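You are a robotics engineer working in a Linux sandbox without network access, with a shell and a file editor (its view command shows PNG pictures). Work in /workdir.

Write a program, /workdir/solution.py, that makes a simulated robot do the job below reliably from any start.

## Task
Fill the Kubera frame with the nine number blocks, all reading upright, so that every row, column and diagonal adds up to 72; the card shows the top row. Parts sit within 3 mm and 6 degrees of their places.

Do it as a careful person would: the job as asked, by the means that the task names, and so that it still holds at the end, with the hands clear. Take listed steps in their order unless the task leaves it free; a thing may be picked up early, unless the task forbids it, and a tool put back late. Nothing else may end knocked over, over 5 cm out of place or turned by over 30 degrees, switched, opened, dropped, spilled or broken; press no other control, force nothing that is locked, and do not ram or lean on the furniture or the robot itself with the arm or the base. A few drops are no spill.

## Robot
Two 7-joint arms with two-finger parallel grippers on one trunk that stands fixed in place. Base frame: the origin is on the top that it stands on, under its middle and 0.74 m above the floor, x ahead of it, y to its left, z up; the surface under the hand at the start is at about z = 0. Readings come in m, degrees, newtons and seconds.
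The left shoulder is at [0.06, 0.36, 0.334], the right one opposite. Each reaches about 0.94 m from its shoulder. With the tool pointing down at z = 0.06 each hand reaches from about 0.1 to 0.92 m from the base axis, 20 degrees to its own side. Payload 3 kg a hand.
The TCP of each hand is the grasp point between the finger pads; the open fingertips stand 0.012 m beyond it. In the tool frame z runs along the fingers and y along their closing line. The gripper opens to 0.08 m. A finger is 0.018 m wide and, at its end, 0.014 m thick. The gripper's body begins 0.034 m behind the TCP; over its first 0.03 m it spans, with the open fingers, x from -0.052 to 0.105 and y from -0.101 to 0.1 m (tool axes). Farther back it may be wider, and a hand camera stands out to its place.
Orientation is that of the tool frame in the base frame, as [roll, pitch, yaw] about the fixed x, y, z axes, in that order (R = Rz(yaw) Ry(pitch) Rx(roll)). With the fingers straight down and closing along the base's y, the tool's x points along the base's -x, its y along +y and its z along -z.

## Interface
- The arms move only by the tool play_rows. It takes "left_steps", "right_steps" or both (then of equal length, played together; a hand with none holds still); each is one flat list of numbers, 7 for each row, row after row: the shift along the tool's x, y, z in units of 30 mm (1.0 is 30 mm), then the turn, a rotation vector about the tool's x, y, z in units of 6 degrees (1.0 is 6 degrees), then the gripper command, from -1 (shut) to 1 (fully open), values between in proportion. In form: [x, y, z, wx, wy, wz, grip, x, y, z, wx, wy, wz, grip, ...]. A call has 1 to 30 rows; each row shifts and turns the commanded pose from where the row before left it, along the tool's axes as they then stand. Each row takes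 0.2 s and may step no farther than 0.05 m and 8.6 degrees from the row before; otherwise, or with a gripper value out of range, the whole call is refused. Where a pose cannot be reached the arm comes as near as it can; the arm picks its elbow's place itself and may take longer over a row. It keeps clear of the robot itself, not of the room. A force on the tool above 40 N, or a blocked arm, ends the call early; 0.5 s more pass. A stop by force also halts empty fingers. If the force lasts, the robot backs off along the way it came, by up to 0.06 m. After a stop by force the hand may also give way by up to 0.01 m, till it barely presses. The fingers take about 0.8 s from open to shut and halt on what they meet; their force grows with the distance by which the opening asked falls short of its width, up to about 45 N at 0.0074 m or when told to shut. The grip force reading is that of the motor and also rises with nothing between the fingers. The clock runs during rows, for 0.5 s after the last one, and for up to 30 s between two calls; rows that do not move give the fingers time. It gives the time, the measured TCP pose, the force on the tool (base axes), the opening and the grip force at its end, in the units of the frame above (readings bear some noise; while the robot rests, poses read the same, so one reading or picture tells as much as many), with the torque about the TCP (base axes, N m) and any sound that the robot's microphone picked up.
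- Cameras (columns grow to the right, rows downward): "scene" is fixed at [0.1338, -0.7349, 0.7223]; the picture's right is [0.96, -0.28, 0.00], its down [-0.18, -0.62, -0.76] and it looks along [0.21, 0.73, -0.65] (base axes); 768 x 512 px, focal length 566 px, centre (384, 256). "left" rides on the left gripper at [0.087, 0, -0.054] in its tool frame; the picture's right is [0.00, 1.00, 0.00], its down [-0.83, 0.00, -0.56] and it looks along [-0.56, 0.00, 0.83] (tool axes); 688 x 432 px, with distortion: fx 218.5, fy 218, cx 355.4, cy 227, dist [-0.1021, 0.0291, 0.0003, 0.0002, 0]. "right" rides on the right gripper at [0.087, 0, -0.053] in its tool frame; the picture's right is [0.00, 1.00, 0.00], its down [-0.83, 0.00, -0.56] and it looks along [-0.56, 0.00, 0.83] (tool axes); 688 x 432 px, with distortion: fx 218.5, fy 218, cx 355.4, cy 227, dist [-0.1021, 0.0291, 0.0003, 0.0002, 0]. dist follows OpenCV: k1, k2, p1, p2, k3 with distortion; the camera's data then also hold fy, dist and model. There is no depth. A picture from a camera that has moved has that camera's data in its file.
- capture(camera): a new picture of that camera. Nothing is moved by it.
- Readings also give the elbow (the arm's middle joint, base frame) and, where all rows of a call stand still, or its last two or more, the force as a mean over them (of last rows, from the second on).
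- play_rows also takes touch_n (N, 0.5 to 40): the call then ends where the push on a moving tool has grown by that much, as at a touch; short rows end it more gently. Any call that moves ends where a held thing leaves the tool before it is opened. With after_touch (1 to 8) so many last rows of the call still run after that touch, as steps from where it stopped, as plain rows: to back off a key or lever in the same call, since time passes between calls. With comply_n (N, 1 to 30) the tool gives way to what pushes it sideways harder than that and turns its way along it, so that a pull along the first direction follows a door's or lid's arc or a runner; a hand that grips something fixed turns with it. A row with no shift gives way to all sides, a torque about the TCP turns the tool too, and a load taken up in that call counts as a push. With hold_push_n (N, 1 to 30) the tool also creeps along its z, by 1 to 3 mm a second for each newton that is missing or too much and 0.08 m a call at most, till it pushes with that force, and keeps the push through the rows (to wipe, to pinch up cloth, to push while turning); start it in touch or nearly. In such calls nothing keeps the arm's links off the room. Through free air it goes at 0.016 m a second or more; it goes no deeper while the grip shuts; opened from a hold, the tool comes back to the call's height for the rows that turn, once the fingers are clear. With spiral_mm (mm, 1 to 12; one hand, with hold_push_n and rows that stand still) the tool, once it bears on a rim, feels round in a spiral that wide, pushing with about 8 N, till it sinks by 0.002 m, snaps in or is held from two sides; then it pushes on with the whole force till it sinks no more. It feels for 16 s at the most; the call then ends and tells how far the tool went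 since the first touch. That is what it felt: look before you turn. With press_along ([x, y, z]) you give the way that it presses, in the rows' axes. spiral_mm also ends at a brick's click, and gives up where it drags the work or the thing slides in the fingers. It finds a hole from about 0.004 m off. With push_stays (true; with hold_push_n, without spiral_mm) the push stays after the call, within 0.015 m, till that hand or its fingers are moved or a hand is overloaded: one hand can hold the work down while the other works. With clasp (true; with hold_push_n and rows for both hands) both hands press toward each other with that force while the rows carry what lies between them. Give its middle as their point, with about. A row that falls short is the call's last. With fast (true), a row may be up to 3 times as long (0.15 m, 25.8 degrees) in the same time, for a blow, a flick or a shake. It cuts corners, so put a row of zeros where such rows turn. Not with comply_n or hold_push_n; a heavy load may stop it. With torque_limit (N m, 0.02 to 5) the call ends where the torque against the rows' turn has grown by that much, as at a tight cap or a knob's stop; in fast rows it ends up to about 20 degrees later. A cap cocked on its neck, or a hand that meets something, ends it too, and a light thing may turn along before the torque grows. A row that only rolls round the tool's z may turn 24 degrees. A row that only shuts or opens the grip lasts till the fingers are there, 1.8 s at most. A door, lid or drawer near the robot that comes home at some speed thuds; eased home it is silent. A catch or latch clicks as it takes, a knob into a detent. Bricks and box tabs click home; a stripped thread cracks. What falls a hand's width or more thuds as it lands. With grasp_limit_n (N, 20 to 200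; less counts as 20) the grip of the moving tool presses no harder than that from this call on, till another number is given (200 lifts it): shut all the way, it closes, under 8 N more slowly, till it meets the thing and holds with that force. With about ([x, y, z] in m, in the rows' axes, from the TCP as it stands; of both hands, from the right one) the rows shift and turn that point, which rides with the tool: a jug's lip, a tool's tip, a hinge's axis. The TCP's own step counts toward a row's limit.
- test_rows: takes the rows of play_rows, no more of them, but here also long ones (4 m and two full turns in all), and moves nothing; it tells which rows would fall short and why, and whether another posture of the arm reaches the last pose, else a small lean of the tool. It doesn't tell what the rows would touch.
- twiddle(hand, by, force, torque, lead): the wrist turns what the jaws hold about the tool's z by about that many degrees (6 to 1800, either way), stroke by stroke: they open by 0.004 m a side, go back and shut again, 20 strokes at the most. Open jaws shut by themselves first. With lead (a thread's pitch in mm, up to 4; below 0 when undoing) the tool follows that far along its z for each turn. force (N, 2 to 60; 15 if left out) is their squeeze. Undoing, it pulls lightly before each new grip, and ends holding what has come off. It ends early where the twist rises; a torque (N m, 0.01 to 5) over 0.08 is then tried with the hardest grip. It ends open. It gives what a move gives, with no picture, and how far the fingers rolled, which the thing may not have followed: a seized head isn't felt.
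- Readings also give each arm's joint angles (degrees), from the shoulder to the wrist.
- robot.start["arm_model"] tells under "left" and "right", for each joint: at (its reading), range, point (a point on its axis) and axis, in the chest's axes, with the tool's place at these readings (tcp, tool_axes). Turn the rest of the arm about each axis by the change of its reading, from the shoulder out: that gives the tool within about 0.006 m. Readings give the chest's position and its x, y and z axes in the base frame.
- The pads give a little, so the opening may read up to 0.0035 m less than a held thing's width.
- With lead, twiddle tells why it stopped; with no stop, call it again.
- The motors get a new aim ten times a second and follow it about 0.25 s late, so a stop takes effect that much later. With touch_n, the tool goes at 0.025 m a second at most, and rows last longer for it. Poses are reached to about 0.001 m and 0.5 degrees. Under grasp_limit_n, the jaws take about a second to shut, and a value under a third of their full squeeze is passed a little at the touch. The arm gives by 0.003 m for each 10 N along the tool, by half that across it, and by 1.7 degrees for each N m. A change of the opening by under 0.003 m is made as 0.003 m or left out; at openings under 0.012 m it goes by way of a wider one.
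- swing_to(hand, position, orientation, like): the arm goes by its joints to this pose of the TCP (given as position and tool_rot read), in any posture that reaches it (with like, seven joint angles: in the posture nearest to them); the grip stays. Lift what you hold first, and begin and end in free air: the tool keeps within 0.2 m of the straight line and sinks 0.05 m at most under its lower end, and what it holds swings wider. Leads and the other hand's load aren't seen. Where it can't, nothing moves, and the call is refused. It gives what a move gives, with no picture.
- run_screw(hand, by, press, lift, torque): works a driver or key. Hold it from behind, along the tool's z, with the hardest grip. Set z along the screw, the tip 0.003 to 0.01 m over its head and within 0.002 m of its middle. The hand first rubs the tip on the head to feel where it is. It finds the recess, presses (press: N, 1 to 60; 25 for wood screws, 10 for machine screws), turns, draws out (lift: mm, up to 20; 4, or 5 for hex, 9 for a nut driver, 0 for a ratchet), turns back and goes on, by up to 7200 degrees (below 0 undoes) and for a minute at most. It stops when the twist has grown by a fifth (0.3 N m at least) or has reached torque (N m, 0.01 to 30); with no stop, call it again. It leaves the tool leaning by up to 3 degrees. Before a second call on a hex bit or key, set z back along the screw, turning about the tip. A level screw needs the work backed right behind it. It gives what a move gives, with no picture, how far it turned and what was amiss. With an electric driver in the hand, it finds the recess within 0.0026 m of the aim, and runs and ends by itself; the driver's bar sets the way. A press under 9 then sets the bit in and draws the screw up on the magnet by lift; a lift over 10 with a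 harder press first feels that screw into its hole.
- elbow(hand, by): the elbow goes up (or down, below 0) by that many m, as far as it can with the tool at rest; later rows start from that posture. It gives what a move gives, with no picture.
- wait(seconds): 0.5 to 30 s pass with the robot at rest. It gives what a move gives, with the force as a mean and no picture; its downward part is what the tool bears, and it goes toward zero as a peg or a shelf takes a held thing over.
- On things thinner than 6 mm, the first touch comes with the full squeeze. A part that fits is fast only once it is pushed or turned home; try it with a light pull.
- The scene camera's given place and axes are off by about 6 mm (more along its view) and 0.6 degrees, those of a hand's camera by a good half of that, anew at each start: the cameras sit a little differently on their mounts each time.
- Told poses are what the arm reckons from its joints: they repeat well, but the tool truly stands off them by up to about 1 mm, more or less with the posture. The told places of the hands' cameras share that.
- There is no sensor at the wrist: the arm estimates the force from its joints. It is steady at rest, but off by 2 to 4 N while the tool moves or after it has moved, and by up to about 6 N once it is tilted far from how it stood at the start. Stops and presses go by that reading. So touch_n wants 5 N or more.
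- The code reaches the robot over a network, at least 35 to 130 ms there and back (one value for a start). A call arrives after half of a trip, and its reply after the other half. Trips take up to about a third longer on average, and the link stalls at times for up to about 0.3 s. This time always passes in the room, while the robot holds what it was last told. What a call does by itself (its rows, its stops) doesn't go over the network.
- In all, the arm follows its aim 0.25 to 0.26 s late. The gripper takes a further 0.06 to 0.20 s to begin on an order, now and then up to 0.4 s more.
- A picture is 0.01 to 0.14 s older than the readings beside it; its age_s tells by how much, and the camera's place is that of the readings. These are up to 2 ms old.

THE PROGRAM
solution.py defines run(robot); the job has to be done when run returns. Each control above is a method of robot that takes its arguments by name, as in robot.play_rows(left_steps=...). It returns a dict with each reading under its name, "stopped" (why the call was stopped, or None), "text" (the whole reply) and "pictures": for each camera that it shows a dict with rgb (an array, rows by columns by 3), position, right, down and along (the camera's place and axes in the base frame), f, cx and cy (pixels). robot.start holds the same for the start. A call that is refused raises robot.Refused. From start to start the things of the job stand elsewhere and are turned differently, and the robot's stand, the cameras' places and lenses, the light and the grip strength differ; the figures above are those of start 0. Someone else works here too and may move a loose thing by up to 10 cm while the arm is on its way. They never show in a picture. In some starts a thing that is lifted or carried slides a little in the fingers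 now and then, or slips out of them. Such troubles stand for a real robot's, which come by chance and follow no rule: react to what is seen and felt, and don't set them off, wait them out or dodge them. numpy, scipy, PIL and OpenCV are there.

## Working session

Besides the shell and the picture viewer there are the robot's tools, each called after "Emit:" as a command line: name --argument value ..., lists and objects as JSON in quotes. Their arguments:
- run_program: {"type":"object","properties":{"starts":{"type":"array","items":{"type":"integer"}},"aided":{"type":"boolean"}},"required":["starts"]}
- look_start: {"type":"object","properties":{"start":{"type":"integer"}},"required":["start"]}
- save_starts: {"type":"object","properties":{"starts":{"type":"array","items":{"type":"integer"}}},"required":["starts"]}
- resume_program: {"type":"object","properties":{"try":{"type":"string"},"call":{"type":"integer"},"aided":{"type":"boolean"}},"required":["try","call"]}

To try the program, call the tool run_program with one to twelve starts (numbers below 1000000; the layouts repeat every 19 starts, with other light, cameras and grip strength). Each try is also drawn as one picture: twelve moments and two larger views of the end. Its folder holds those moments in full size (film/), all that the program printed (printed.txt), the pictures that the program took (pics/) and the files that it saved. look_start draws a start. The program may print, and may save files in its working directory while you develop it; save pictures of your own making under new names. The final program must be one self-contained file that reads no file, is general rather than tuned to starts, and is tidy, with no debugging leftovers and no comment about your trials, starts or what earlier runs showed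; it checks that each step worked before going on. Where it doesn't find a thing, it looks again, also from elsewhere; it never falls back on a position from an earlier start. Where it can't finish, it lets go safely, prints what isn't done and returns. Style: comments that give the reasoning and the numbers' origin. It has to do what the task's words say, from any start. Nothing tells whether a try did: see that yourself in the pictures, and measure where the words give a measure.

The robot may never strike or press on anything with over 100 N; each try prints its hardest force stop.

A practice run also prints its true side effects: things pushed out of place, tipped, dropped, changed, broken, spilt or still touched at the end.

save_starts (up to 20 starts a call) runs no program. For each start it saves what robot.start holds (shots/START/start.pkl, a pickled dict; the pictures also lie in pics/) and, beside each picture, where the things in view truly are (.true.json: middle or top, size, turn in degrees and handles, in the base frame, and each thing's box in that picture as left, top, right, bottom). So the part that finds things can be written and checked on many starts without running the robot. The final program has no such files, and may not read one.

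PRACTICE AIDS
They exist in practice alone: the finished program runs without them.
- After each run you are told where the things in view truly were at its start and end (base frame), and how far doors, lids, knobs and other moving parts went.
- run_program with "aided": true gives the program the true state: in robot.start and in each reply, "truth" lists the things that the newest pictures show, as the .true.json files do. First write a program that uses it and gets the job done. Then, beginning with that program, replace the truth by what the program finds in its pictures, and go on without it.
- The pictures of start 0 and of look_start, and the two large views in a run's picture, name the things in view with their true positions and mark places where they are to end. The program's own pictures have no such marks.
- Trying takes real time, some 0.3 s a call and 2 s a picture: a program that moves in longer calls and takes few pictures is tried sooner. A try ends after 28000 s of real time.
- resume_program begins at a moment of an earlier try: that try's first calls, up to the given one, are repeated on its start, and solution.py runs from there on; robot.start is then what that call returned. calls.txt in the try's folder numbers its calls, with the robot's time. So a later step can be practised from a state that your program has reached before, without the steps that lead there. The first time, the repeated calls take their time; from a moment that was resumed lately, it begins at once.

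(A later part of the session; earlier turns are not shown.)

```bash
cd /workdir/dev; cat p2_vision.py
```

```text
# ---------------------------------------------------------------------------------------------
# Pictures
# ---------------------------------------------------------------------------------------------
def camera_pose(picture):
    pose = shift(*picture["position"])
    axes = np.column_stack([picture["right"], picture["down"], picture["along"]])
    pose[:3, :3] = Rotation.from_matrix(axes).as_matrix()
    return pose


class View:
    """One picture of a hand camera.  The mount corrects what is told of it: a nudge of the
    camera's pose on the tool, then the focal length's error in per cent."""

    def __init__(self, picture, tool, opening, camera_on_tool, mount):
        self.picture, self.tool, self.told = picture, tool, tool @ camera_on_tool
        self.rgb = np.asarray(picture["rgb"], np.float32)
        # Blur mixes light, not pixel values, so print is compared with the gamma taken out.
        self.light = ((self.rgb / 255) ** 2.2).mean(2)
        self.fingers = finger_boxes(tool, opening)
        self.set_mount(mount)

    def set_mount(self, mount):
        self.camera = self.told @ nudge(mount)
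        self.eye = self.camera[:3, 3]
        self.focal = np.array([self.picture["f"], self.picture["fy"]]) * (1 + mount[6] / 100)

    def project(self, points):
        local = (points - self.eye) @ self.camera[:3, :3]
        x, y = np.moveaxis(np.clip(local[..., :2] / np.maximum(local[..., 2:], 1e-4), -4, 4), -1, 0)
        k1, k2, p1, p2, k3 = self.picture["dist"]
        r2 = x * x + y * y
        radial = 1 + r2 * (k1 + r2 * (k2 + r2 * k3))
        bent = np.stack([x * radial + 2 * p1 * x * y + p2 * (r2 + 2 * x * x),
                         y * radial + 2 * p2 * x * y + p1 * (r2 + 2 * y * y)], -1)
        # The told centre counts from the picture's corner, array indices from a pixel's middle.
        return bent * self.focal + [self.picture["cx"] - 0.5, self.picture["cy"] - 0.5]

    def sample(self, image, points):
        return pick_pixels(image, self.project(points))

    def light_at(self, points):
        """Slower than sample, but smooth enough to take slopes from."""
        pixels = self.project(points)
        return map_coordinates(self.light, [pixels[..., 1], pixels[..., 0]], order=1, mode="nearest")

    def covers(self, points):
        """Which points fall into the picture, whose lowest tenth shows the gripper's body."""
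        pixels = self.project(points)
        rows, columns = self.light.shape
        return ((pixels > 3) & (pixels < (columns - 4, 0.9 * rows))).all(-1)

    def sees(self, points, boxes=(), margin=0.0015):
        """Which points are in the picture and hidden neither by the fingers nor by the boxes."""
        seen = self.covers(points)
        for pose, half in [*self.fingers, *boxes]:
            eye = (self.eye - pose[:3, 3]) @ pose[:3, :3]
            rays = (points - self.eye) @ pose[:3, :3] + 1e-12
            first, second = (-half - margin - eye) / rays, (half + margin - eye) / rays
            enters, leaves = np.minimum(first, second).max(-1), np.maximum(first, second).min(-1)
            seen &= (enters > leaves) | (enters > 1) | (leaves < 0)
        return seen


def pick_pixels(image, pixels, interpolation=cv2.INTER_LINEAR):
    return cv2.remap(image, pixels.astype(np.float32), None, interpolation, borderMode=cv2.BORDER_REPLICATE)


def blur(image, sigma):
    return cv2.GaussianBlur(image, (0, 0), sigma, borderType=cv2.BORDER_REPLICATE)


def inside(points, rectangle):
    x, y, width, height = rectangle
    return (np.abs(points[..., 0] - x) < width / 2) & (np.abs(points[..., 1] - y) < height / 2)


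def search(view, image, template, pixel, z, headings, count, either_sign=False):
    """The level poses at height z where a template fits an image (0 to 1) best, the best first."""
    radius = min(1.5 * (view.eye[2] - z), 0.45)          # farther out, things are seen too flatly
    middle = view.eye[:2] + view.camera[:2, 2] * radius / 2
    steps = centred(int(2 * radius / pixel) + max(template.shape), pixel)
    grid = plane_grid(steps, steps)
    corner_to_middle = (np.array([*template.shape[::-1], 1]) - 1) / 2 * pixel
    # A faint chequer keeps blank patches from correlating by chance.
    chequer = 0.03 * (np.indices(grid.shape[:2]).sum(0) % 2).astype(np.float32)
    peaks = []
    for heading in headings:
        plane = shift(*middle, z) @ turn(z=heading)
        flat = blur(view.sample(image, apply(plane, grid)), 0.8) + chequer
        scores = cv2.matchTemplate(flat, blur(template, 0.8), cv2.TM_CCOEFF_NORMED)
        scores = np.abs(scores) if either_sign else scores
        rows, columns = np.nonzero((scores == cv2.dilate(scores, np.ones((9, 9)))) & (scores > 0.35))
        places = apply(plane, grid[rows, columns] + corner_to_middle)
        seen = view.sees(places)
        peaks += zip(scores[rows, columns][seen], places[seen], itertools.repeat(heading))
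    poses = []
    for _, place, heading in sorted(peaks, key=lambda peak: -peak[0])[:3000]:
        rivals = [bearing(other[:3, 0]) for other in poses if length(place - other[:3, 3]) < 0.015]
        if len(rivals) < 2 and all(abs(wrap(heading - rival)) > 35 for rival in rivals):
            poses.append(shift(*place) @ turn(z=heading))
            if len(poses) == count:
                break
    return poses


# ---------------------------------------------------------------------------------------------
# Reading numbers
# ---------------------------------------------------------------------------------------------
FACE_PIXEL = 0.0005
FACE = plane_grid(centred(72, FACE_PIXEL), centred(72, FACE_PIXEL))     # the face less its bevel
SECOND_DIGIT = inside(FACE, (0.008, 0.003, 0.017, 0.023)).ravel()
LEGIBLE = 0.8                         # a true number correlates with its print by 0.9 or more

Reading = namedtuple("Reading", "number pose score")


def draw_number(number):
    """The ink on a block's face, on the grid FACE."""
    ink = np.zeros((1440, 1440), np.uint8)               # four pixels to 0.1 mm
    for outline, left in ((DIGITS[number // 10], DIGIT_STEP), (DIGITS[number % 10], 0), (UNDERLINE, 0)):
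        loops = [np.array([point.split(",") for point in loop.split()], int) for loop in outline.split("/")]
        cv2.fillPoly(ink, [(loop - (left, 0)) * 4 + 720 for loop in loops], 1)
    return cv2.resize(ink.astype(np.float32), FACE.shape[:2], interpolation=cv2.INTER_AREA)


PRINTS = {number: draw_number(number) for number in NUMBERS}
ANY_PRINT = np.mean(list(PRINTS.values()), 0)


def relief(patch, sigma):
    """A patch's detail of about this size, as a unit vector.  Shadows and gloss often cover part
    of a face, so broad shading is taken out and the contrast is evened."""
    detail = blur(patch, sigma) - blur(patch, 1.5 * sigma + 1.5)
    power = np.square(detail)
    detail /= np.sqrt(cv2.blur(cv2.blur(power, (19, 19)), (19, 19)) + 0.3 * power.mean() + 1e-12)
    return unit(detail.ravel() - detail.mean())


def face_patch(view, pose, scale=1.0):
    return view.light_at(apply(pose, FACE * scale))


def as_seen(view, pose, ink, scale=1.0):
    """A print with the blur, about 0.7 pixels, that it has in this view."""
    pixels = view.project(apply(pose, np.eye(3) * (1, 1, 0) * FACE_PIXEL * scale))
    across, up = np.clip(0.7 / (length(pixels[:2] - pixels[2]) + 1e-6), 0.3, 8)
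    return cv2.GaussianBlur(ink, (0, 0), across, sigmaY=up, borderType=cv2.BORDER_REPLICATE)


def fit_print(view, pose, ink, blurs, spread=(10, 10, 10, 15, 15, 15), scale=1.0):
    """Lay a print onto the picture, from coarse to fine.  Gives the pose and the correlation."""
    x = np.zeros(6)
    for sigma in blurs:
        def seen(step):
            return relief(face_patch(view, pose @ nudge(step), scale), sigma)
        wanted = relief(as_seen(view, pose @ nudge(x), ink, scale), sigma)
        wanted *= np.sign(seen(x) @ wanted)              # the ink may be light or dark
        # The factor weighs the picture against the spread; a blurred one tells less.
        x = solve(lambda step: (seen(step) - wanted) * 60 / (1 + sigma), x, spread, 6)
    return pose @ nudge(x), seen(x) @ wanted


def likeliest_number(view, pose, sigma, scale):
    seen = relief(face_patch(view, pose, scale), sigma)[SECOND_DIGIT]

    def likeness(number):
        return abs(unit(relief(as_seen(view, pose, PRINTS[number], scale), sigma)[SECOND_DIGIT]) @ seen)
    return max(NUMBERS, key=likeness)


def faces(view, pose):
    """Whether a face at this pose is turned to the camera enough to be read (within 75 degrees)."""
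    return unit(view.eye - pose[:3, 3]) @ pose[:3, 2] > 0.26


def read_number(view, guess, scale=1.0):
    """The number printed at about this pose, with its exact pose, or None."""
    if not (faces(view, guess) and view.covers(guess[:3, 3])):
        return None
    pose = guess
    for enough in (0.45, 0.6):
        pose, score = fit_print(view, pose, ANY_PRINT, (4,), scale=scale)
        if score < enough:
            return None
    number = likeliest_number(view, pose, 2, scale)
    for _ in range(2):
        pose, score = fit_print(view, pose, PRINTS[number], (2, 0.5), scale=scale)
        fitted, number = number, likeliest_number(view, pose, 1, scale)
        if number == fitted:
            whole = view.covers(apply(pose, 0.85 * scale * FACE[::71, ::71])).all()
            return Reading(number, pose, score) if score > LEGIBLE and whole and faces(view, pose) else None
    return None


def read_held(view, held, number):
    """The pose of a gripped block, or None.  It may have slid down since it was last seen."""
    def likeness(pose):
        return abs(relief(face_patch(view, pose), 2) @ relief(as_seen(view, pose, PRINTS[number]), 2))
    guesses = [view.tool @ shift(z=slide) @ held for slide in np.arange(-0.008, 0.015, 0.001)]
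    for guess in sorted(guesses, key=likeness, reverse=True)[:3]:
        pose, score = fit_print(view, guess, PRINTS[number], (2, 1, 0.6))
        if score > LEGIBLE and faces(view, pose):
            return pose
    return None


def settle(view, reading):
    """One picture gives a block's distance to some per cent and its tilt to some degrees.  If it
    can be lying flat on the felt, on the table or in a pocket, that fixes both."""
    sight = reading.pose[:3, 3] - view.eye
    doubt = 0.0015 + 0.1 * length(sight) * abs(sight[2])
    if slant(reading.pose[:3, 2]) < 5:
        for z in (FELT_Z + BLOCK_HEIGHT, FRAME_Z + PROUD, BLOCK_HEIGHT):
            if abs(z - reading.pose[2, 3]) < doubt:
                flat = level(moved_to(reading.pose, view.eye + sight * (z - view.eye[2]) / sight[2]), z)
                pose, _ = fit_print(view, flat, PRINTS[reading.number], (0.5,), (5, 5, 0, 0, 0, 5))
                return reading._replace(pose=pose)
    return reading


def find_blocks(view, z=FELT_Z + BLOCK_HEIGHT):
    """The blocks that show their number at about height z, as {number: Reading}."""
    template = cv2.resize(ANY_PRINT, (24, 24), interpolation=cv2.INTER_AREA)
    found = {}
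    for guess in search(view, np.sqrt(view.light), template, 3 * FACE_PIXEL, z, range(0, 360, 10), 60, True):
        if any(length(guess[:2, 3] - other.pose[:2, 3]) < 0.02 for other in found.values()):
            continue
        reading = read_number(view, guess)
        # The card's larger numbers read as blocks that hang high in the air.
        if reading and 0.012 < reading.pose[2, 3] < 0.095:
            if reading.number not in found or reading.score > found[reading.number].score:
                found[reading.number] = settle(view, reading)
    return found


# ---------------------------------------------------------------------------------------------
# A block that has tumbled, so that no number shows on top
# ---------------------------------------------------------------------------------------------
# For each of a block's edges: the normals of the two faces that meet there, and points along it.
EDGE_FACES = np.array([(a, b) for a, b in itertools.combinations([*np.eye(3), *-np.eye(3)], 2) if a @ b == 0])
EDGE_POINTS = np.array([BLOCK_SIZE / 2 * (a + b + np.outer(centred(5, 0.38), np.cross(a, b)))
                        for a, b in EDGE_FACES])
OUTLINED = 0.74                       # a block's edges score over 0.8, other things under 0.7


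def unlikeness(some, others):
    """How unlike colours are, from 0 to 1; by their ratio, which is the same in light and shade."""
    return np.tanh(4 * length(np.log((some + 10) / (others + 10))))


def outline_scores(view, middles, gap):
    """For many poses of a block's middle: how unlike the picture is on the two sides of its edges."""
    turns, places = middles[:, None, :3, :3].swapaxes(2, 3), middles[:, None, None, :3, 3]
    points = EDGE_POINTS @ turns + places
    in_front = (((view.eye - points[:, :, :1]) * (EDGE_FACES @ turns)).sum(3) > 0).any(2)
    pixels = view.project(points)
    along = pixels[:, :, -1:] - pixels[:, :, :1]
    across = gap * unit(along)[..., ::-1] * (1, -1)
    image = blur(view.rgb, gap / 2)
    sides = [pick_pixels(image, side.reshape(len(middles), -1, 2)) for side in (pixels - across, pixels + across)]
    contrasts = unlikeness(*sides).reshape(*in_front.shape, -1).mean(2)
    return np.average(contrasts, 1, length(along[:, :, 0]) * in_front + 1e-9)


def fit_outline(views, guesses, spread):
    """The best score and pose for a block's middle: scatter poses round the guesses by the spread
    (mm, degrees), keep the best, and go on with less scatter and less blur."""
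    middles, random = np.array(guesses), np.random.default_rng(0)
    for size in 0.84 ** np.arange(16):
        scattered = middles[random.integers(len(middles), size=500)]
        steps = random.normal(size=(len(scattered), 6)) * spread * size
        scattered[:, :3, 3] += steps[:, :3] / 1000
        scattered[:, :3, :3] = Rotation.from_rotvec(steps[:, 3:], degrees=True).as_matrix() @ scattered[:, :3, :3]
        middles = np.concatenate([middles, scattered])
        scores = np.mean([outline_scores(view, middles, 0.8 + 2 * size) for view in views], 0)
        middles = middles[np.argsort(-scores)[:25]]
    return scores.max(), middles[0]


def printed_face(views, middle, boxes):
    """Of a block's two square faces, either the one that is seen better shows ink, or the other."""
    both = [middle @ turn(x=flip) @ shift(z=BLOCK_HEIGHT / 2) for flip in (0, 180)]
    choices = []
    for view, (face, other) in itertools.product(views, (both, both[::-1])):
        points = apply(face, 0.75 * FACE)
        seen, patch = view.sees(points, boxes, 0), view.sample(view.rgb, points)
        ink = np.average(unlikeness(blur(patch, 1.5), blur(patch, 6)), weights=seen + 1e-9)
        choices.append((seen.mean() * unit(view.eye - face[:3, 3]) @ face[:3, 2], face if ink > 0.2 else other))
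        if choices[-1][0] > 0.05: note('ink', choices[-1][0], ink)  #DBG
    return max(choices, key=lambda choice: choice[0])[1]


def find_tumbled(views, spot, boxes):
    """The pose of a block within 0.15 m of a spot and outside the known boxes, or None.  A plain
    patch that is unlike its surroundings in all views proposes its top; the edges have to bear it
    out.  Which way up the print stands on its face is left open."""
    steps = centred(75, 0.004)
    grid = np.array([plane_grid(steps, steps) + (*spot[:2], z) for z in np.arange(0.03, 0.095, 0.006)])
    flats = np.array([[view.sample(blur(view.rgb, 1.5), plane) for plane in grid] for view in views])

    def unlike_ring(cells):
        offsets = [apply(turn(z=angle), (cells, 0, 0))[:2].round().astype(int) for angle in range(0, 360, 30)]
        return np.mean([unlikeness(flats, np.roll(flats, offset, (2, 3))) for offset in offsets], (0, 1))
    merit = (unlike_ring(8) - 0.6 * unlike_ring(3)) * np.all([view.covers(grid) for view in views], 0)
    for pose, half in boxes:
        merit[(np.abs(apply(inverse(pose), grid)) < half + 0.006).all(3)] = 0
    for _ in range(6):
        top = grid[np.unravel_index(merit.argmax(), merit.shape)]
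        merit[length(grid - top) < 0.02] = 0
        fits = [fit_outline(views, [shift(*top) @ turn(z=heading) @ lying for heading in range(0, 180, 10)],
                            (4, 4, 7, 7, 7, 7))
                for lying in (shift(z=-BLOCK_HEIGHT / 2), shift(z=-BLOCK / 2) @ turn(x=90))]
        score, middle = max(fits, key=lambda fit: fit[0])
        note('outline', score, middle[:3, 3] * 1000, slant(middle[:3, 2]))  #DBG
        if score > OUTLINED and clearance([Box(middle, BLOCK_SIZE / 8)], [*boxes, GROUND]) > 0:
            return printed_face(views, middle, boxes)
    return None


# ---------------------------------------------------------------------------------------------
# The frame
# ---------------------------------------------------------------------------------------------
RIM, OUTLINE, LABEL = range(3)
# How far the frame may seem to lie off its height and off level (mm, degrees) once a camera is
# calibrated: the arm's own error, which changes with its posture.
POSTURE_ERROR = np.array([0.4, 0.4, 0.4, 0.12, 0.12, 0.12])
MOUNT_ERROR = np.array([4, 4, 4, 0.5, 0.5, 0.5, 0.4])
FRAME_DOUBT = np.array([3, 3, 0.5, 0.15, 0.15, 1])
BORNE_OUT = 0.55                      # share of the edges; a wrong pose gets about 0.3, a right one 0.9

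Edges = namedtuple("Edges", "points pixels normals expected")


def frame_model():
    """Points 5 mm apart on the edges of the frame's top, their outward normals and their kind."""
    shapes = [((*pocket_centre(cell), POCKET, POCKET), RIM) for cell in CELLS]
    rows = []
    for (x, y, width, height), kind in shapes + [(FRAME_OUTLINE, OUTLINE), (FRAME_LABEL, LABEL)]:
        for nx, ny in ((1, 0), (-1, 0), (0, 1), (0, -1)):
            span = height if nx else width
            for along in centred(int(span / 0.005) - 1, 0.005):
                point = (x + nx * width / 2 + ny * along, y + ny * height / 2 + nx * along, 0)
                rows.append((point, (nx, ny, 0), kind))
    return [np.array(column) for column in zip(*rows)]


FRAME_MODEL = frame_model()


def frame_edges(view, frame, reach, boxes):
    """Where the picture shows the frame's edges, within reach pixels of where they should be."""
    points, outward, kind = FRAME_MODEL
    pixels = view.project(apply(frame, points))
    tangents = unit(view.project(apply(frame, points + 1e-4 * np.cross(outward, (0, 0, 1)))) - pixels)
    normals = tangents[:, ::-1] * (1, -1)
    # A wall seen as a sliver puts a second edge right beside its top edge and pulls it aside.
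    wall = ((view.project(apply(frame, points - (0, 0, POCKET_DEPTH))) - pixels) * normals).sum(1)
    wall *= np.where(kind == RIM, -1, 2)
    usable = view.sees(apply(frame, points), boxes, 0.002) & ((kind == LABEL) | (wall < -0.5) | (wall > 3))

    offsets = np.arange(-reach - 1, reach + 1.1, 0.25)
    lines = pixels[:, None] + offsets[:, None] * normals[:, None]
    colours = np.mean([pick_pixels(view.rgb, lines + step * tangents[:, None], cv2.INTER_CUBIC)
                       for step in range(-2, 3)], 0)
    slopes = 4 * gaussian_filter1d(colours, 2.5, axis=1, order=1, mode="nearest")
    # Outward it gets lighter at a pocket's rim and darker at the label's.
    sense = np.select([kind == RIM, kind == LABEL], [1, -1])[:, None]
    strength = length(slopes) * (slopes.sum(2) * sense >= 0)
    before, here, after = strength[:, :-2], strength[:, 1:-1], strength[:, 2:]
    merit = ((here > before) & (here >= after) & (here > 3)) * np.sqrt(here)
    best = np.arange(len(points)), (merit * np.exp(-0.5 * (offsets[1:-1] / reach) ** 2)).argmax(1)
    between = (before - after)[best] / np.minimum((before - 2 * here + after)[best], -1e-9) / 8
    found = pixels + (offsets[1:-1][best[1]] + between)[:, None] * normals
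    keep = usable & (merit[best] > 0)
    return Edges(points[keep], found[keep], normals[keep], usable.sum())


def edge_errors(view, frame, edges):
    return ((view.project(apply(frame, edges.points)) - edges.pixels) * edges.normals).sum(1)


def fit_frame(view, guess, reaches, spread, boxes):
    """The frame's pose near a guess, and the share of its visible edges that bear it out."""
    x = np.zeros(6)
    for reach in reaches:
        edges = frame_edges(view, guess @ nudge(x), reach, boxes)
        if len(edges.points) < 30:
            return guess, 0.0
        x = solve(lambda step: edge_errors(view, guess @ nudge(step), edges) * 2, x, spread, 5, reach / 2)
    frame = guess @ nudge(x)
    return frame, (np.abs(edge_errors(view, frame, edges)) < 0.7).sum() / edges.expected


def find_frame(view, blockers, last_seen):
    """The frame's pose or None.  The yellow label and the pose last seen propose it, the edges have
    to bear it out.  For a pose of the frame, blockers gives the boxes that may hide parts of it."""
    red, green, blue = np.moveaxis(view.rgb, 2, 0)
    yellowness = (np.minimum(red, green) - blue) / 255
    template = inside(plane_grid(centred(68, 0.002), centred(17, 0.002)), (0, 0, *FRAME_LABEL[2:]))
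    labels = search(view, yellowness, template.astype(np.float32), 0.002, FRAME_Z, range(0, 180, 3), 6)
    guesses = [label @ turn(z=flip) @ shift(y=-FRAME_LABEL[1]) for label in labels for flip in (0, 180)]
    if last_seen is not None:
        guesses += [level(last_seen, FRAME_Z) @ shift(x, y)
                    for x, y in itertools.product(centred(3, 0.008), repeat=2)]
    fits = [fit_frame(view, guess, (7, 5, 3, 2, 1.5), (10, 10, 3, 0.4, 0.4, 4), blockers(guess))
            for guess in guesses]
    frame, share = max(fits, key=lambda fit: fit[1], default=(None, 0))
    return frame if share > BORNE_OUT else None


def find_board(view, frame):
    """The pose of the felt board under the frame, or None: along each of its four sides, grey felt
    has to meet the red-brown table."""
    red, green, _ = np.moveaxis(blur(view.rgb, 1), 2, 0)
    redness = np.minimum(np.abs(red - green) / (red + green + 10), 0.2)
    half = np.array([*BOARD[2:], 0]) / 2
    outward = np.array([(1, 0, 0), (-1, 0, 0), (0, 1, 0), (0, -1, 0)])[:, None]
    sides = half * (outward + np.cross(outward, (0, 0, 1)) * centred(15, 0.12)[:, None])
    places = plane_grid(centred(73, 0.005), centred(21, 0.005)).reshape(-1, 1, 3)
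    fits = []
    for heading in range(0, 180, 2):
        plane = shift(*frame[:2, 3], FELT_Z) @ turn(z=heading)
        table, felt = (view.sample(redness, apply(plane, places + (sides + gap * outward).reshape(-1, 3)))
                       for gap in (0.005, -0.005))
        steps = (table - felt).reshape(len(places), 4, -1).mean(2)
        best = steps.mean(1).argmax()
        fits.append((steps[best].mean(), steps[best].min(), plane @ shift(*places[best, 0])))
    _, weakest, board = max(fits, key=lambda fit: fit[0])
    note('board', _, weakest)  #DBG
    return board if weakest > 0.03 else None


def calibrate(views, frames, boxes):
    """The camera's mount and the frame's pose that agree with the frame as found in all views.
    The mount's error turns with the hand while the frame stays, which tells the two apart."""
    sightings = [(view, frame_edges(view, frame, 1.5, boxes)) for view, frame in zip(views, frames)]
    start = level(frames[-1], FRAME_Z)

    def errors(x):
        each = []
        for (view, edges), posture in zip(sightings, x[13:].reshape(-1, 6)):
            view.set_mount(x[:7])
            each.append(2 * edge_errors(view, start @ nudge(x[7:13] + posture), edges))
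        return np.concatenate(each)
    spread = np.concatenate([MOUNT_ERROR, (10, 10, 0, 0, 0, 3), np.tile(POSTURE_ERROR, len(views))])
    x = solve(errors, np.zeros(len(spread)), spread, 3)
    x = solve(errors, x, spread, 6, 0.8)
    for view in views:
        view.set_mount(x[:7])
    return x[:7], start @ nudge(x[7:13]), np.abs(x / np.maximum(spread, 1e-3)).max()


# ---------------------------------------------------------------------------------------------
# The card
# ---------------------------------------------------------------------------------------------
def card_shades(points):
    """Rough brightness of the card's print: white sheet, brown panel, tan tiles with a mark."""
    shades = np.where(inside(points, CARD_PANEL), 0.3, np.where(inside(points, CARD_SHEET), 1.0, 0.35))
    for cell in CELLS:
        shades[inside(points, (*tile_centre(cell), CARD_TILE, CARD_TILE))] = 0.8 if cell[0] else 0.65
        if cell[0]:
            shades[inside(points, (*tile_centre(cell), 0.016, 0.036))] = 0.5
    return shades.astype(np.float32)


def find_card(view):
    """The card's pose and the three numbers of its top row, or None."""
    grid = plane_grid(np.arange(-0.206, 0.06, 0.004), np.arange(-0.006, 0.232, 0.004))
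    template = card_shades(grid)
    grey = view.rgb.mean(2)
    # The card stands before the robot and faces it: try each distance and heading, and slide the
    # template sideways along that plane.
    strip = plane_grid(np.arange(-0.7, 0.7, 0.004), grid[:, 0, 1])
    guesses = []
    for heading, distance in itertools.product(range(-30, 31, 4), np.arange(0.3, 0.72, 0.008)):
        foot = turn(z=heading - 90) @ shift(y=distance)
        flat = view.sample(grey, apply(foot @ turn(x=CARD_SLOPE), strip))
        scores = cv2.matchTemplate(blur(flat, 1), blur(template, 1), cv2.TM_CCOEFF_NORMED)[0]
        guesses.append((scores.max(), foot @ shift(x=strip[0, scores.argmax(), 0] - grid[0, 0, 0])))

    def contrast(image, sigma):
        return unit((blur(image, sigma) - blur(image, 8)).ravel())
    for _, foot in sorted(guesses, key=lambda guess: -guess[0])[:8]:
        for sigma in (2, 1):
            def errors(step):
                flat = view.light_at(apply(foot @ nudge(step) @ turn(x=CARD_SLOPE), grid))
                return (contrast(np.sqrt(flat), sigma) - contrast(template, sigma)) * 30
            foot = foot @ nudge(solve(errors, np.zeros(6), (30, 30, 0, 0, 0, 9), 10, probe=0.3))
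        card = foot @ turn(x=CARD_SLOPE)
        tiles = [card @ shift(*tile_centre((0, column))) for column in range(3)]
        readings = [read_number(view, tile, CARD_PRINT_SCALE) for tile in tiles]
        if all(reading and near(reading.pose, tile, 0.025, 15) for reading, tile in zip(readings, tiles)):
            return card, [reading.number for reading in readings]
    return None


def magic_square(top):
    """{number: cell} for the square with this top row, or None if there is none.  The middle is
    a third of the total, and each line through it fixes the cell across from a known one."""
    middle = TOTAL // 3
    bottom = [TOTAL - middle - number for number in reversed(top)]
    numbers = top + [TOTAL - above - below for above, below in zip(top, bottom)] + bottom
    return dict(zip(numbers, CELLS)) if sum(top) == TOTAL and sorted(numbers) == list(NUMBERS) else None
```

```bash
cd /workdir/dev; cat dbg.py; cat rep.py; cat hook_drop.py; cat seg.sh; cat show.py; cat ed.py; ls /workdir /workdir/runs 2>/dev/null | head -120
```

```text
import pickle as _pk, time as _tm
_LOG=open('dbg.txt','w'); _REC=open('rec.pkl','wb'); _S={'truth':{},'n':0}
_NAMES=dict(white=20,pink=21,blue=22,orange=23,yellow=24,green=25,purple=26,red=27,black=28)
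def _f(a):
    if isinstance(a,np.ndarray): return '['+' '.join('%.2f'%v for v in a.ravel())+']'
    if isinstance(a,float): return '%.3f'%a
    return str(a)
def _w(*a): print(*map(_f,a),file=_LOG,flush=True)
def note(kind,*a):
    if kind=='blocks':
        job,found=a; out=[]
        for n,r in sorted(found.items()):
            t=_S['truth'].get(n); c=block_box(r.pose).pose[:3,3]
            out.append(f"{n}{'S' if n in job.seated else ''}:{r.score:.2f}"+(f",e{length(c-t['centre'])*1e3:.0f}" if t else f",({c[0]*1e3:.0f},{c[1]*1e3:.0f},{c[2]*1e3:.0f})" if n not in job.seated else '')+(f",T{slant(r.pose[:3,2]):.0f}" if slant(r.pose[:3,2])>1 else ''))
        _w('  blocks',*out,'missing',sorted(job.missing()))
    elif kind=='first':
        j=a[0]; _w('  first',*[None if T is None else np.r_[T[:2,3]*1e3,bearing(T[:3,0])] for T in (j.card,j.frame,j.board)],bool(j.cells))
    elif kind=='held':
        job,view,r=a; H=inverse(view.tool)@r.pose; _w('  held',r.number,r.score,H[:3,3]*1e3,'change',(H[:3,3]-job.arm.held[:3,3])*1e3,rotation_vector(H@inverse(job.arm.held)))
        _pk.dump(('held',_S['n'],job.arm.hand,job.arm.mount,r.number,job.arm.held,H,job.frame,job.block_boxes()and[tuple(b) for b in job.block_boxes()]),_REC)
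    elif kind=='seated':
        job,n,r=a
        if r: E=inverse(job.place_of(n))@r.pose; _w('  seated',n,r.number,r.score,E[:3,3]*1e3,rotation_vector(E))
        else: _w('  seated',n,None)
    else: _w(('' if kind.isupper() else '  ')+kind,*a)
class Recorder:
    def __init__(s,robot):
        s.r=robot; s.start=dict(robot.start); s.Refused=robot.Refused
        if not s.start.get('pictures') or 'left' not in s.start['pictures'] or 'right' not in s.start['pictures']: s.start['pictures']={h:s.capture(camera=h)['pictures'][h] for h in HANDS}
        _pk.dump(('cams',{h:Arm(s,h).camera_on_tool for h in HANDS}),_REC)
    def __getattr__(s,name):
        def call(**k):
            _S['n']+=1
            try: r=getattr(s.r,name)(**k)
            except s.Refused as e: _w('  REFUSED',name,e); raise
            for t in r.get('truth') or []:
                key=_NAMES.get(t['name'].split()[0],t['name']); o=_S['truth'].get(key); _S['truth'][key]=t
                if o and (isinstance(key,str) or t['centre'][2]<.03 and o['centre'][2]<.03 and length(np.subtract(o['centre'],t['centre']))>.006) and length(np.subtract(o['centre'],t['centre']))>.0015: _w('  TRUTH moved',key,o['centre'],t['centre'],t.get('yaw'))
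            _pk.dump(('call',_S['n'],name,k,{a:b for a,b in r.items() if a!='pictures'}),_REC); _REC.flush()
            if name=='test_rows':
                if 'short' in r['text']: _w('  #%d test'%_S['n'],r['text'][:230])
            elif name=='capture': _w('  #%d pic'%_S['n'])
            else:
                h='left' if 'left_steps' in k or k.get('hand')=='left' else 'right'
                extra=[l for l in r['text'].split('\n') if not l.startswith(('left_','right_','t:','chest','left joints','right joints'))]
                _w('    #%d'%_S['n'],name if name!='play_rows' else '',h[0],'t',r['t'],r[h+'_position'],r[h+'_opening'],r[h+'_wrist_force'],[round(v) for v in r[h+'_joint angles']])
                if extra: _w('  #%d NOTE'%_S['n'],*extra)
            return r
        return call
"""summary of runs: rep.py prefix [-v]"""
import sys,glob,re
for run in sorted(glob.glob(f'/workdir/runs/{sys.argv[1]}*'),key=lambda r:(r.split('_')[0],int(re.findall(r'\d+',r)[-1]))):
    try: L=open(run+'/dbg.txt').read().split('\n')
    except OSError: continue
    out=[];n=0
    for l in L:
        q=re.match(r' +#(\d+)',l)
        if q: n=int(q.group(1))
        if l.startswith('MOVE M'):
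            m=dict(re.findall(r"(\w+)='?([\w.-]+)",l)); out.append(f" {m['number']}{m['hand'][0]}"+(f"L{m['lean']}" if m['lean']!='0' else '')+('s' if m['depth']!='0.015' else '')+('' if m['direct']=='True' else f"(relay{m['side']})"))
        elif l.startswith('MOVE N'): out.append(' None')
        elif l.startswith('  entry'): out.append('.' if float(l.split()[2])<-2.7 else 'x')
        elif l.startswith('SETBACK'): out.append(f' [#{n} {l[8:]}]')
        elif 'TRUTH moved' in l: out.append(f' <#{n} moved {l.split("moved ")[1].split(" [")[0]}>')
        elif ' test ' in l: out.append('?')
        elif 'REFUSED' in l: out.append(' REFUSED')
        elif 'INJECT frame' in l: out.append(' FRAME')
        elif 'NOTE' in l and 'changed by as much' not in l and 'held thing left' not in l: out.append(' {'+l.strip()[:110]+'}')
    s=re.sub(r'\?{3,}',lambda m:f'?{len(m.group(0))}',''.join(out))
    print(run.split('/')[-1],s,'=>',open(run+'/printed.txt').read().strip().split('\n')[-1][:70])

_orig=Job.bring_over_pocket; _H={'drops':Counter(),'rng':None,'moved':0}
def _hook(self,number):
    arm=self.arm
    if _H['rng'] is None: _H['rng']=np.random.default_rng(int(abs(arm.mount[0])*1e5))
    rng=_H['rng']
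    if _H['drops'][number]<(4 if number==24 else 1) and (number==24 or rng.random()<.5):
        _H['drops'][number]+=1; a=rng.uniform(0,6.3); r=rng.uniform(0,.045 if number==24 else .08)
        goal=shift(r*np.cos(a),r*np.sin(a))@self.place_of(number,CARRY)@turn(z=rng.normal()*r*300)@inverse(arm.held)
        self.travel(goal); note('INJECT drop',number,r*1e3)
        held,arm.held=arm.held,None; arm.set_opening(.05); arm.play([shift(z=.012)@arm.aim]); arm.set_opening(0); arm.held=held
        t=_S['truth'][number]; note('INJECT lies',t['centre'],t['yaw'],t['tilt'])
        raise Setback(f'injected drop z={t["centre"][2]} tilt={t["tilt"]}')
    if len(self.seated) in (2,7) and _H['moved']!=len(self.seated):
        _H['moved']=len(self.seated); a=rng.uniform(0,6.3); r=rng.uniform(.02,.07); note('INJECT frame',r*1e3)
        self.frame=self.frame@shift(r*np.cos(a),.4*r*np.sin(a))@turn(z=rng.uniform(-8,8))
    _orig(self,number)
Job.bring_over_pocket=_hook
#!/bin/bash
# seg.sh run from to
awk -v a=$2 -v b=$3 '{ if (match($0,/^ +#[0-9]+/)) { s=substr($0,RSTART,RLENGTH); gsub(/[ #]/,"",s); n=s+0 } if (n>=a && n<=b) print }' /workdir/runs/$1/dbg.txt | grep -v ' pic$' | sed 's/the force on the tool changed by as much as was asked.*/TOUCH/; s/^  *//' | cut -c1-${4:-170}
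"""show.py [crop] run:call ...  -> /tmp/m.png"""
import sys; sys.path.insert(0,'/workdir/dev')
from runlib import *
from mont import mont
a=sys.argv[1:]; crop=a[0]=='crop'; a=a[crop:]; fs=[]
for i,x in enumerate(a):
    run,n=x.split(':'); m=picmap('/workdir/runs/'+run); k=min((k for k in m if k>=int(n))); im=cv2.imread(m[k])
    if crop: im=im[130:410,215:495].copy()
    cv2.putText(im,f'{run[4:]}:{k}',(4,14),0,.45,(0,255,255),1); cv2.imwrite(f'/tmp/c{i:02d}.png',im); fs.append(f'/tmp/c{i:02d}.png')
mont(fs,'/tmp/m.png',min(len(fs),4 if crop else 2 if len(fs)<5 else 3),1.3 if crop else 1 if len(fs)<5 else .85)
class F:
    def __init__(s,p): s.p='/workdir/dev/'+p; s.s=open(s.p).read()
    def rep(s,a,b,cnt=1):
        assert a in s.s,a
        s.s=s.s.replace(a,b) if cnt==0 else s.s.replace(a,b,cnt)
    def between(s,a,b,new):
        i=s.s.index(a); j=s.s.index(b,i) if b else len(s.s); s.s=s.s[:i]+new+s.s[j:]
    def __enter__(s): return s
    def __exit__(s,t,*a):
        if t is None: open(s.p,'w').write(s.s)
/workdir:
dev
pics
runs
shots
solution.py
start0
truth.py

/workdir/runs:
002_start18
004_start0
005_start0
006_start0
006_start19
006_start38
007_start0
007_start13
008_start13
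009_start12
009_start13
009_start15
009_start17
009_start18
009_start2
010_start100
010_start102
010_start124
010_start38
011_start38
012_start38
013_start38
014_start191
014_start193
014_start194
014_start195
014_start196
014_start197
014_start198
014_start200
014_start205
014_start207
015_start190
015_start192
015_start199
015_start201
015_start202
015_start203
015_start204
015_start206
015_start208
016_start213
016_start224
016_start226
016_start227
```

```bash
cd /workdir/dev; sed -i "s/'left joints','right joints'))\]/'left joints','right joints','head pan'))]/" dbg.py; sed -i "s/'held thing left' not in l:/'held thing left' not in l and 'head pan' not in l:/" rep.py; python3 rep.py 016 | cut -c1-1500; echo; bash seg.sh 016_start226 515 700 | grep -v '^#[0-9]* *[lr] t' | head -80
```

```text
016_start213  None 23l [#36 injected drop z=0.03 tilt=90] 23rL-15(relay270) 23r. 21r. 25r [#139 the block left the fingers] 27l [#160 injected drop z=0.048 tilt=0] 27l FRAME [#174 the block left the fingers] 27l. 25lL15 [#212 the block left the fingers] 25lL15 [#230 injected drop z=0.024 tilt=180] 25lL-28(relay90) 25lL-15(relay90) 25l. 20l [#324 injected drop z=0.048 tilt=0] 26l. 20lL15. 22l [#389 injected drop z=0.048 tilt=0] 28r. 22rs FRAME. 24ls [#476 injected drop z=0.047 tilt=90] 24ls(relay0) 24lL-15(relay270) 24ls [#549 injected drop z=0.051 tilt=73] 24rL15(relay0) 24rL-15(relay90) 24r(relay0) 24rs [#636 the block left the fingers] 24rL-15(relay270) 24rs [#679 injected drop z=0.048 tilt=90] 24rs(relay0) 24rL-15(relay90) 24rs [#755 injected drop z=0.05 tilt=42] None 24rs(relay135) 24rs <#832 moved 24> [#833 the block left the fingers] 24rL-28(relay180) 24rL-15(relay90) 24rs. => The square is complete.
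016_start224  None 25l [#37 injected drop z=0.048 tilt=0] 25l. 23l [#77 injected drop z=0.048 tilt=0] 21lL15 <#91 moved 21> [#92 the left hand was stopped on its way] 27lL15 [#110 injected drop z=0.03 tilt=90] 23r. 27r(relay180) 27lL-28(relay90) 27l FRAME. 21l [#264 there is no clear way] 21l. 22r [#313 injected drop z=0.043 tilt=84] 22r(relay270) 22rL46(relay270) 20r [#386 injected drop z=0.034 tilt=131] 20r(relay270) 20rL-15(relay270) 26rx. 20rL15. 22l. 28rL-15(relay0) 28rs [#562 injected drop z=0.048 tilt=0] 28ls FRAME. 24l(relay0) 24ls [#630 injected drop z=0.047 tilt=90] 24ls(relay0) 24lL-28(relay90) 24ls [#702 injected drop z=0.048 tilt=0] 24ls [#720 injected drop z=0.048 tilt=0] 24lL15s [#737 injected drop z=0.047 tilt=90] 24ls(relay0) 24lL-28(relay90) 24lL15s. => The square is complete.
016_start226  None?6 25l. 21l {#75 NOTE left hand out of reach, approached as far as the arm can: row 7 (row 7: the arm would meet the other } [#75 the left hand was stopped on its way] {#76 NOTE left hand out of reach, approached as far as the arm can: row 1 (row 1: the arm would meet the other } 21lL15. 23lL15 FRAME. 27lL15. 22l. 26l [#199 injected drop z=0.03 tilt=90] 26rL46(relay180) 28r(relay0) 28l [#300 injected drop z=0.048 tilt=0] 28lL15. 26lL15s [#352 block 26 is not where it was] 26lL-28(relay270) 26l [#395 block 26 cannot be read in the fingers] 26lL15. 20lL-15(relay90) 20l FRAME. 24rL15s [#488 injected drop z=0.048 tilt=0] 24ls [#508 injected drop z=0.048 tilt=0] 24ls [#525 injected drop z=0.042 tilt=90] None?? 24r(relay270) [#604 the fingers did not close on block 24]? None?? None None => Not done: blocks [24] are not in their pockets.
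016_start227  None 27l. 25lx. 23lL15 FRAME. 21ls. 22lxx 26l [#176 injected drop z=0.048 tilt=0] 20lL15. 26ls. 28rs [#255 injected drop z=0.066 tilt=0] 28r(relay90) 28rL15s FRAME. 24rL46s(relay270) 24rs [#334 injected drop z=0.046 tilt=24] 24rs(relay45) 24rs [#369 injected drop z=0.048 tilt=40] 24rL30s(relay270) 24rs [#413 injected drop z=0.041 tilt=19] None None None None => Not done: blocks [24] are not in their pockets.

blocks 20S:0.98,e1 21S:0.98,e1 22S:0.99,e1 23S:0.98,e0 24:0.98,e0 26S:0.99,e1 27S:0.98,e1 28S:0.99,e0 missing []
held 24 1 [0.54 0.07 3.61] change [0.54 0.07 -0.89] [-0.16 0.49 -0.35]
INJECT drop 24 28.448
INJECT lies [0.273, -0.189, 0.042] -17.000 90
SETBACK injected drop z=0.042 tilt=90
blocks 20S:0.99,e0 21S:0.98,e1 22S:0.99,e0 23S:0.98,e1 25S:0.99,e1 26S:0.99,e1 27S:0.99,e0 28S:0.99,e0 missing [24]
blocks 20S:0.99,e0 21S:0.98,e1 22S:0.99,e0 23S:0.98,e1 25S:0.99,e1 26S:0.99,e1 27S:0.99,e0 28S:0.99,e0 missing [24]
blocks 20S:0.97,e0 21S:0.98,e1 22S:0.99,e0 23S:0.98,e1 25S:0.98,e1 26S:0.99,e1 27S:0.98,e1 28S:0.99,e0 missing [24]
blocks 20S:0.98,e0 21S:0.95,e1 22S:0.99,e0 23S:0.98,e0 25S:0.98,e1 26S:0.98,e0 27S:0.99,e0 28S:0.98,e0 missing [24]
blocks 20S:0.99,e0 21S:0.98,e1 22S:0.99,e0 23S:0.96,e0 25S:0.99,e1 26S:0.99,e0 27S:0.99,e0 28S:0.98,e0 missing [24]
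outline 0.955 [273.89 -189.05 42.07] 88.824
ink 0.121 0.135
ink 0.378 0.181
MOVE None
blocks 21S:0.99,e0 22S:0.98,e1 23S:0.97,e0 26S:0.99,e0 28S:0.99,e1 missing [24]
blocks 20S:0.99,e0 22S:0.99,e0 23S:0.98,e1 25S:0.98,e1 26S:0.98,e1 27S:0.99,e0 28S:0.99,e0 missing [24]
blocks 20S:0.99,e0 21S:0.98,e0 22S:0.99,e0 23S:0.98,e0 25S:0.99,e1 26S:0.99,e0 27S:0.99,e0 28S:0.99,e0 missing [24]
blocks 20S:0.98,e1 21S:0.98,e2 22S:0.99,e1 23S:0.98,e1 25S:0.98,e2 26S:0.98,e2 27S:0.99,e1 28S:0.99,e1 missing [24]
#558 test left hand would fall short: row 12 (row 12: the arm would meet the other arm; short by 0.007 m and 0.0 degrees; no clear posture reaches the last pose from here
blocks 20S:0.99,e1 22S:0.99,e1 25S:0.98,e1 26S:0.98,e1 27S:0.99,e1 missing [24]
blocks 25S:0.98,e1 26S:0.98,e1 missing [24]
blocks missing [24]
blocks missing [24]
#572 test left hand would fall short: row 12 (row 12: the arm would meet the other arm; short by 0.029 m and 0.0 degrees; no clear posture reaches the last pose from here
blocks 20S:0.97,e1 21S:0.98,e1 22S:0.98,e1 23S:0.97,e1 25S:0.99,e1 26S:0.99,e1 27S:0.97,e1 28S:0.99,e1 missing [24]
blocks 20S:0.98,e0 22S:0.98,e0 25S:0.99,e1 27S:0.99,e0 missing [24]
blocks missing [24]
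#584 swing_to l t 1067.000 [0.4198, 0.4396, 0.6599] 0.079 [-0.2, 0.3, -1.5] [0, -24, -8, 93, -4, 110, -8]
blocks missing [24]
blocks 25S:0.99,e1 26S:0.99,e1 missing [24]
blocks 21S:0.99,e1 22S:0.98,e2 23S:0.98,e2 26S:0.99,e1 28S:0.99,e2 missing [24]
blocks 21S:0.99,e1 23S:0.98,e1 25S:0.99,e0 28S:0.99,e1 missing [24]
outline 0.456 [143.21 -406.17 37.64] 35.110
outline 0.456 [141.74 -373.13 28.86] 95.286
outline 0.466 [165.04 -268.86 -33.58] 99.536
outline 0.787 [419.15 -327.35 61.75] 57.257
MOVE Move(number=24, hand='right', side=270, lean=0, depth=0.015, direct=False)
blocks 20S:0.99,e2 25S:0.99,e1 missing []
hover outline 0.720 [3.58 8.57 0.00]
SETBACK the fingers did not close on block 24
blocks 21S:0.98,e2 25S:0.98,e1 26S:0.98,e1 27S:0.98,e1 missing [24]
blocks 21S:0.97,e2 25S:0.98,e1 26S:0.98,e1 27S:0.98,e1 missing [24]
blocks missing [24]
blocks 20S:0.98,e2 21S:0.98,e2 22S:0.98,e2 23S:0.96,e3 25S:0.99,e1 26S:0.99,e2 27S:0.97,e2 28S:0.97,e2 missing [24]
blocks 20S:0.91,e1 21S:0.94,e2 25S:0.98,e1 26S:0.97,e1 27S:0.94,e2 28S:0.93,e1 missing [24]
outline 0.780 [372.71 -261.56 21.29] 11.027
outline 0.402 [561.05 -365.72 23.69] 108.897
outline 0.401 [561.77 -345.80 100.13] 16.932
outline 0.436 [546.30 -363.34 -1.72] 43.138
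outline 0.446 [583.68 -440.96 53.82] 36.033
outline 0.655 [430.64 -167.74 -3.13] 83.112
blocks 20S:0.98,e1 25S:0.99,e0 26S:0.93,e1 missing [24]
blocks 20S:0.98,e1 25S:0.99,e0 26S:0.93,e1 missing [24]
blocks 20S:0.99,e1 22S:0.99,e1 27S:0.99,e1 missing [24]
blocks 20S:0.99,e1 22S:0.99,e1 27S:0.99,e1 missing [24]
blocks 20S:0.99,e1 21S:0.99,e1 22S:0.99,e1 23S:0.98,e1 25S:0.99,e0 26S:0.99,e0 27S:0.99,e1 28S:0.99,e1 missing [24]
blocks 20S:0.99,e1 21S:0.99,e1 22S:0.99,e1 23S:0.98,e1 25S:0.99,e0 26S:0.99,e0 27S:0.99,e1 28S:0.99,e1 missing [24]
blocks 20S:0.99,e1 22S:0.99,e1 23S:0.98,e1 25S:0.98,e2 27S:0.99,e1 28S:0.99,e1 missing [24]
blocks 20S:0.99,e1 22S:0.99,e1 23S:0.98,e1 25S:0.98,e2 27S:0.99,e1 28S:0.99,e1 missing [24]
blocks missing [24]
blocks missing [24]
blocks 20S:0.98,e1 25S:0.98,e1 missing [24]
blocks 20S:0.98,e1 25S:0.98,e1 missing [24]
blocks missing [24]
blocks missing [24]
blocks 21S:0.98,e2 23S:0.97,e2 26S:0.98,e1 28S:0.98,e2 missing [24]
blocks 21S:0.98,e2 26S:0.98,e1 28S:0.98,e2 missing [24]
blocks 21S:0.98,e0 22S:0.99,e1 23S:0.98,e0 26S:0.99,e1 27S:0.98,e1 28S:0.99,e1 missing [24]
blocks 21S:0.98,e0 22S:0.99,e1 23S:0.98,e0 26S:0.99,e1 27S:0.98,e1 28S:0.99,e1 missing [24]
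blocks 20S:0.99,e1 21S:0.98,e3 22S:0.99,e2 23S:0.97,e2 25S:0.99,e2 26S:0.99,e2 27S:0.98,e1 28S:0.98,e2 missing [24]
blocks 20S:0.99,e1 21S:0.98,e3 22S:0.99,e2 23S:0.97,e2 25S:0.99,e2 26S:0.99,e2 27S:0.98,e1 28S:0.98,e2 missing [24]
blocks missing [24]
blocks missing [24]
blocks missing [24]
blocks missing [24]
#658 test left hand would fall short: row 12 (row 12: the arm would meet the other arm; short by 0.033 m and 1.0 degrees; no clear posture reaches the last pose from here
blocks 20S:0.97,e1 21S:0.98,e1 25S:0.98,e1 26S:0.99,e1 missing [24]
blocks 21S:0.99,e1 missing [24]
blocks 20S:0.97,e1 21S:0.95,e1 25S:0.99,e1 27S:0.98,e1 missing [24]
outline 0.525 [130.86 -415.33 8.61] 36.092
```

```bash
cd /workdir/dev; bash seg.sh 016_start227 405 450 | grep -v 'head pan' | head -60
```

```text
blocks 21S:0.97,e1 24:0.97,e1 25S:0.96,e1 26S:0.98,e1 missing []
#406  r t 668.400 [0.3942, 0.1129, 0.0434] 0.057 [-0.9, 0.8, 1.6] [32, 36, 22, 119, -26, 30, -108]
#407  r t 670.100 [0.3942, 0.113, 0.0436] 0.040 [-0.9, 0.6, 1.7] [32, 36, 22, 119, -26, 30, -108]
held 24 1 [0.16 -0.49 4.19] change [0.16 -0.49 -0.31] [0.11 -0.31 0.11]
#409  r t 671.700 [0.3946, 0.1129, 0.102] 0.040 [0.1, -0.6, 0.2] [28, 29, 26, 120, -22, 36, -111]
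#410  r t 673.600 [0.3842, -0.0744, 0.1021] 0.040 [0.5, -0.1, 1.3] [9, 9, 30, 150, -14, 22, -128]
INJECT drop 24 2.410
#411  r t 674.600 [0.3839, -0.0742, 0.1018] 0.050 [0.1, -0.2, 1.2] [9, 10, 30, 150, -13, 22, -128]
#412  r t 675.400 [0.3841, -0.0744, 0.1139] 0.050 [0.7, -0.4, -0.2] [8, 7, 32, 150, -10, 24, -130]
#413  r t 676.600 [0.3849, -0.074, 0.1138] 0.000 [0.1, -0.3, 0.6] [8, 7, 32, 150, -10, 24, -130]
INJECT lies [0.387, -0.074, 0.041] 88.000 19
SETBACK injected drop z=0.041 tilt=19
#414  r t 677.500 [0.3843, -0.0738, 0.124] 0.000 [-0.8, -0.8, 1.3] [8, 5, 32, 150, -7, 25, -132]
#415  r t 679.100 [0.3843, -0.0738, 0.1239] 0.079 [-1.0, -0.6, 1.4] [8, 5, 32, 150, -7, 25, -132]
#417  r t 680.700 [0.334, -0.073, 0.1939] 0.079 [1.0, 0.6, 0.9] [12, -20, 39, 165, -26, 17, -104]
blocks 20S:0.98,e1 21S:0.98,e2 22S:0.99,e1 23S:0.98,e1 24:0.94,e11,T21 25S:0.98,e2 26S:0.99,e2 27S:0.98,e1 28S:0.98,e2 missing []
MOVE None
#420  r t 690.200 [0.4207, -0.4408, 0.6591] 0.079 [-0.3, -0.3, 1.0] [-29, -24, 11, 93, 4, 111, -18]
#421  r t 691.100 [0.4207, -0.4404, 0.6589] 0.079 [-0.6, -0.1, 1.6] [-29, -24, 11, 93, 4, 111, -18]
#423  r t 695.500 [0.4388, -0.0741, 0.1673] 0.079 [-0.1, -0.2, 1.1] [-12, 18, 45, 126, 1, 62, 34]
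#426  r t 699.400 [0.3877, -0.2938, 0.1937] 0.079 [0.3, -1.3, 1.5] [-27, -12, 37, 149, 11, 65, 0]
blocks 20S:0.98,e4 21S:0.97,e4 22S:0.98,e3 23S:0.94,e3 24:0.95,e5,T19 25S:0.99,e4 26S:0.98,e4 27S:0.98,e3 28S:0.98,e4 missing []
MOVE None
#429  r t 706.700 [0.4209, -0.4394, 0.6607] 0.079 [0.9, 0.8, 1.6] [-34, -24, 14, 93, 6, 111, -19]
#430  r t 707.500 [0.4209, -0.4394, 0.6606] 0.079 [0.3, 0.3, 1.1] [-34, -24, 14, 93, 6, 111, -19]
#432  r t 712.000 [0.4379, -0.0735, 0.1669] 0.079 [-0.9, -1.2, 1.6] [-18, 21, 52, 126, -2, 62, 36]
#435  r t 715.700 [0.3866, -0.2943, 0.1934] 0.079 [-0.3, -0.8, 1.4] [-37, -13, 47, 149, 14, 66, -2]
blocks 20S:0.98,e3 21S:0.97,e4 22S:0.98,e2 23S:0.93,e3 24:0.95,e5,T18 25S:0.99,e4 26S:0.98,e4 27S:0.98,e2 28S:0.98,e4 missing []
MOVE None
#438  r t 722.900 [0.4196, -0.4391, 0.6602] 0.079 [-0.7, -0.4, 1.6] [-40, -26, 17, 93, 8, 111, -21]
#439  r t 723.700 [0.4201, -0.4391, 0.6602] 0.079 [-0.9, -0.8, 2.2] [-40, -26, 18, 93, 8, 111, -21]
#441  r t 728.000 [0.4384, -0.0736, 0.1676] 0.079 [-0.1, -0.1, 1.5] [-24, 24, 59, 126, -7, 62, 40]
#444  r t 731.600 [0.3863, -0.2949, 0.1934] 0.079 [-0.4, 0.3, 1.0] [-48, -17, 57, 149, 19, 67, -6]
blocks 20S:0.98,e4 21S:0.97,e4 22S:0.98,e3 23S:0.93,e3 24:0.95,e6,T19 25S:0.99,e4 26S:0.98,e5 27S:0.98,e3 28S:0.98,e4 missing []
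MOVE None
#447  r t 738.900 [0.4215, -0.4366, 0.6616] 0.079 [0.4, 0.1, 0.7] [-49, -26, 23, 92, 10, 112, -24]
#448  r t 739.700 [0.4211, -0.4364, 0.6612] 0.079 [0.4, -0.2, 1.4] [-49, -27, 23, 93, 10, 112, -24]
```

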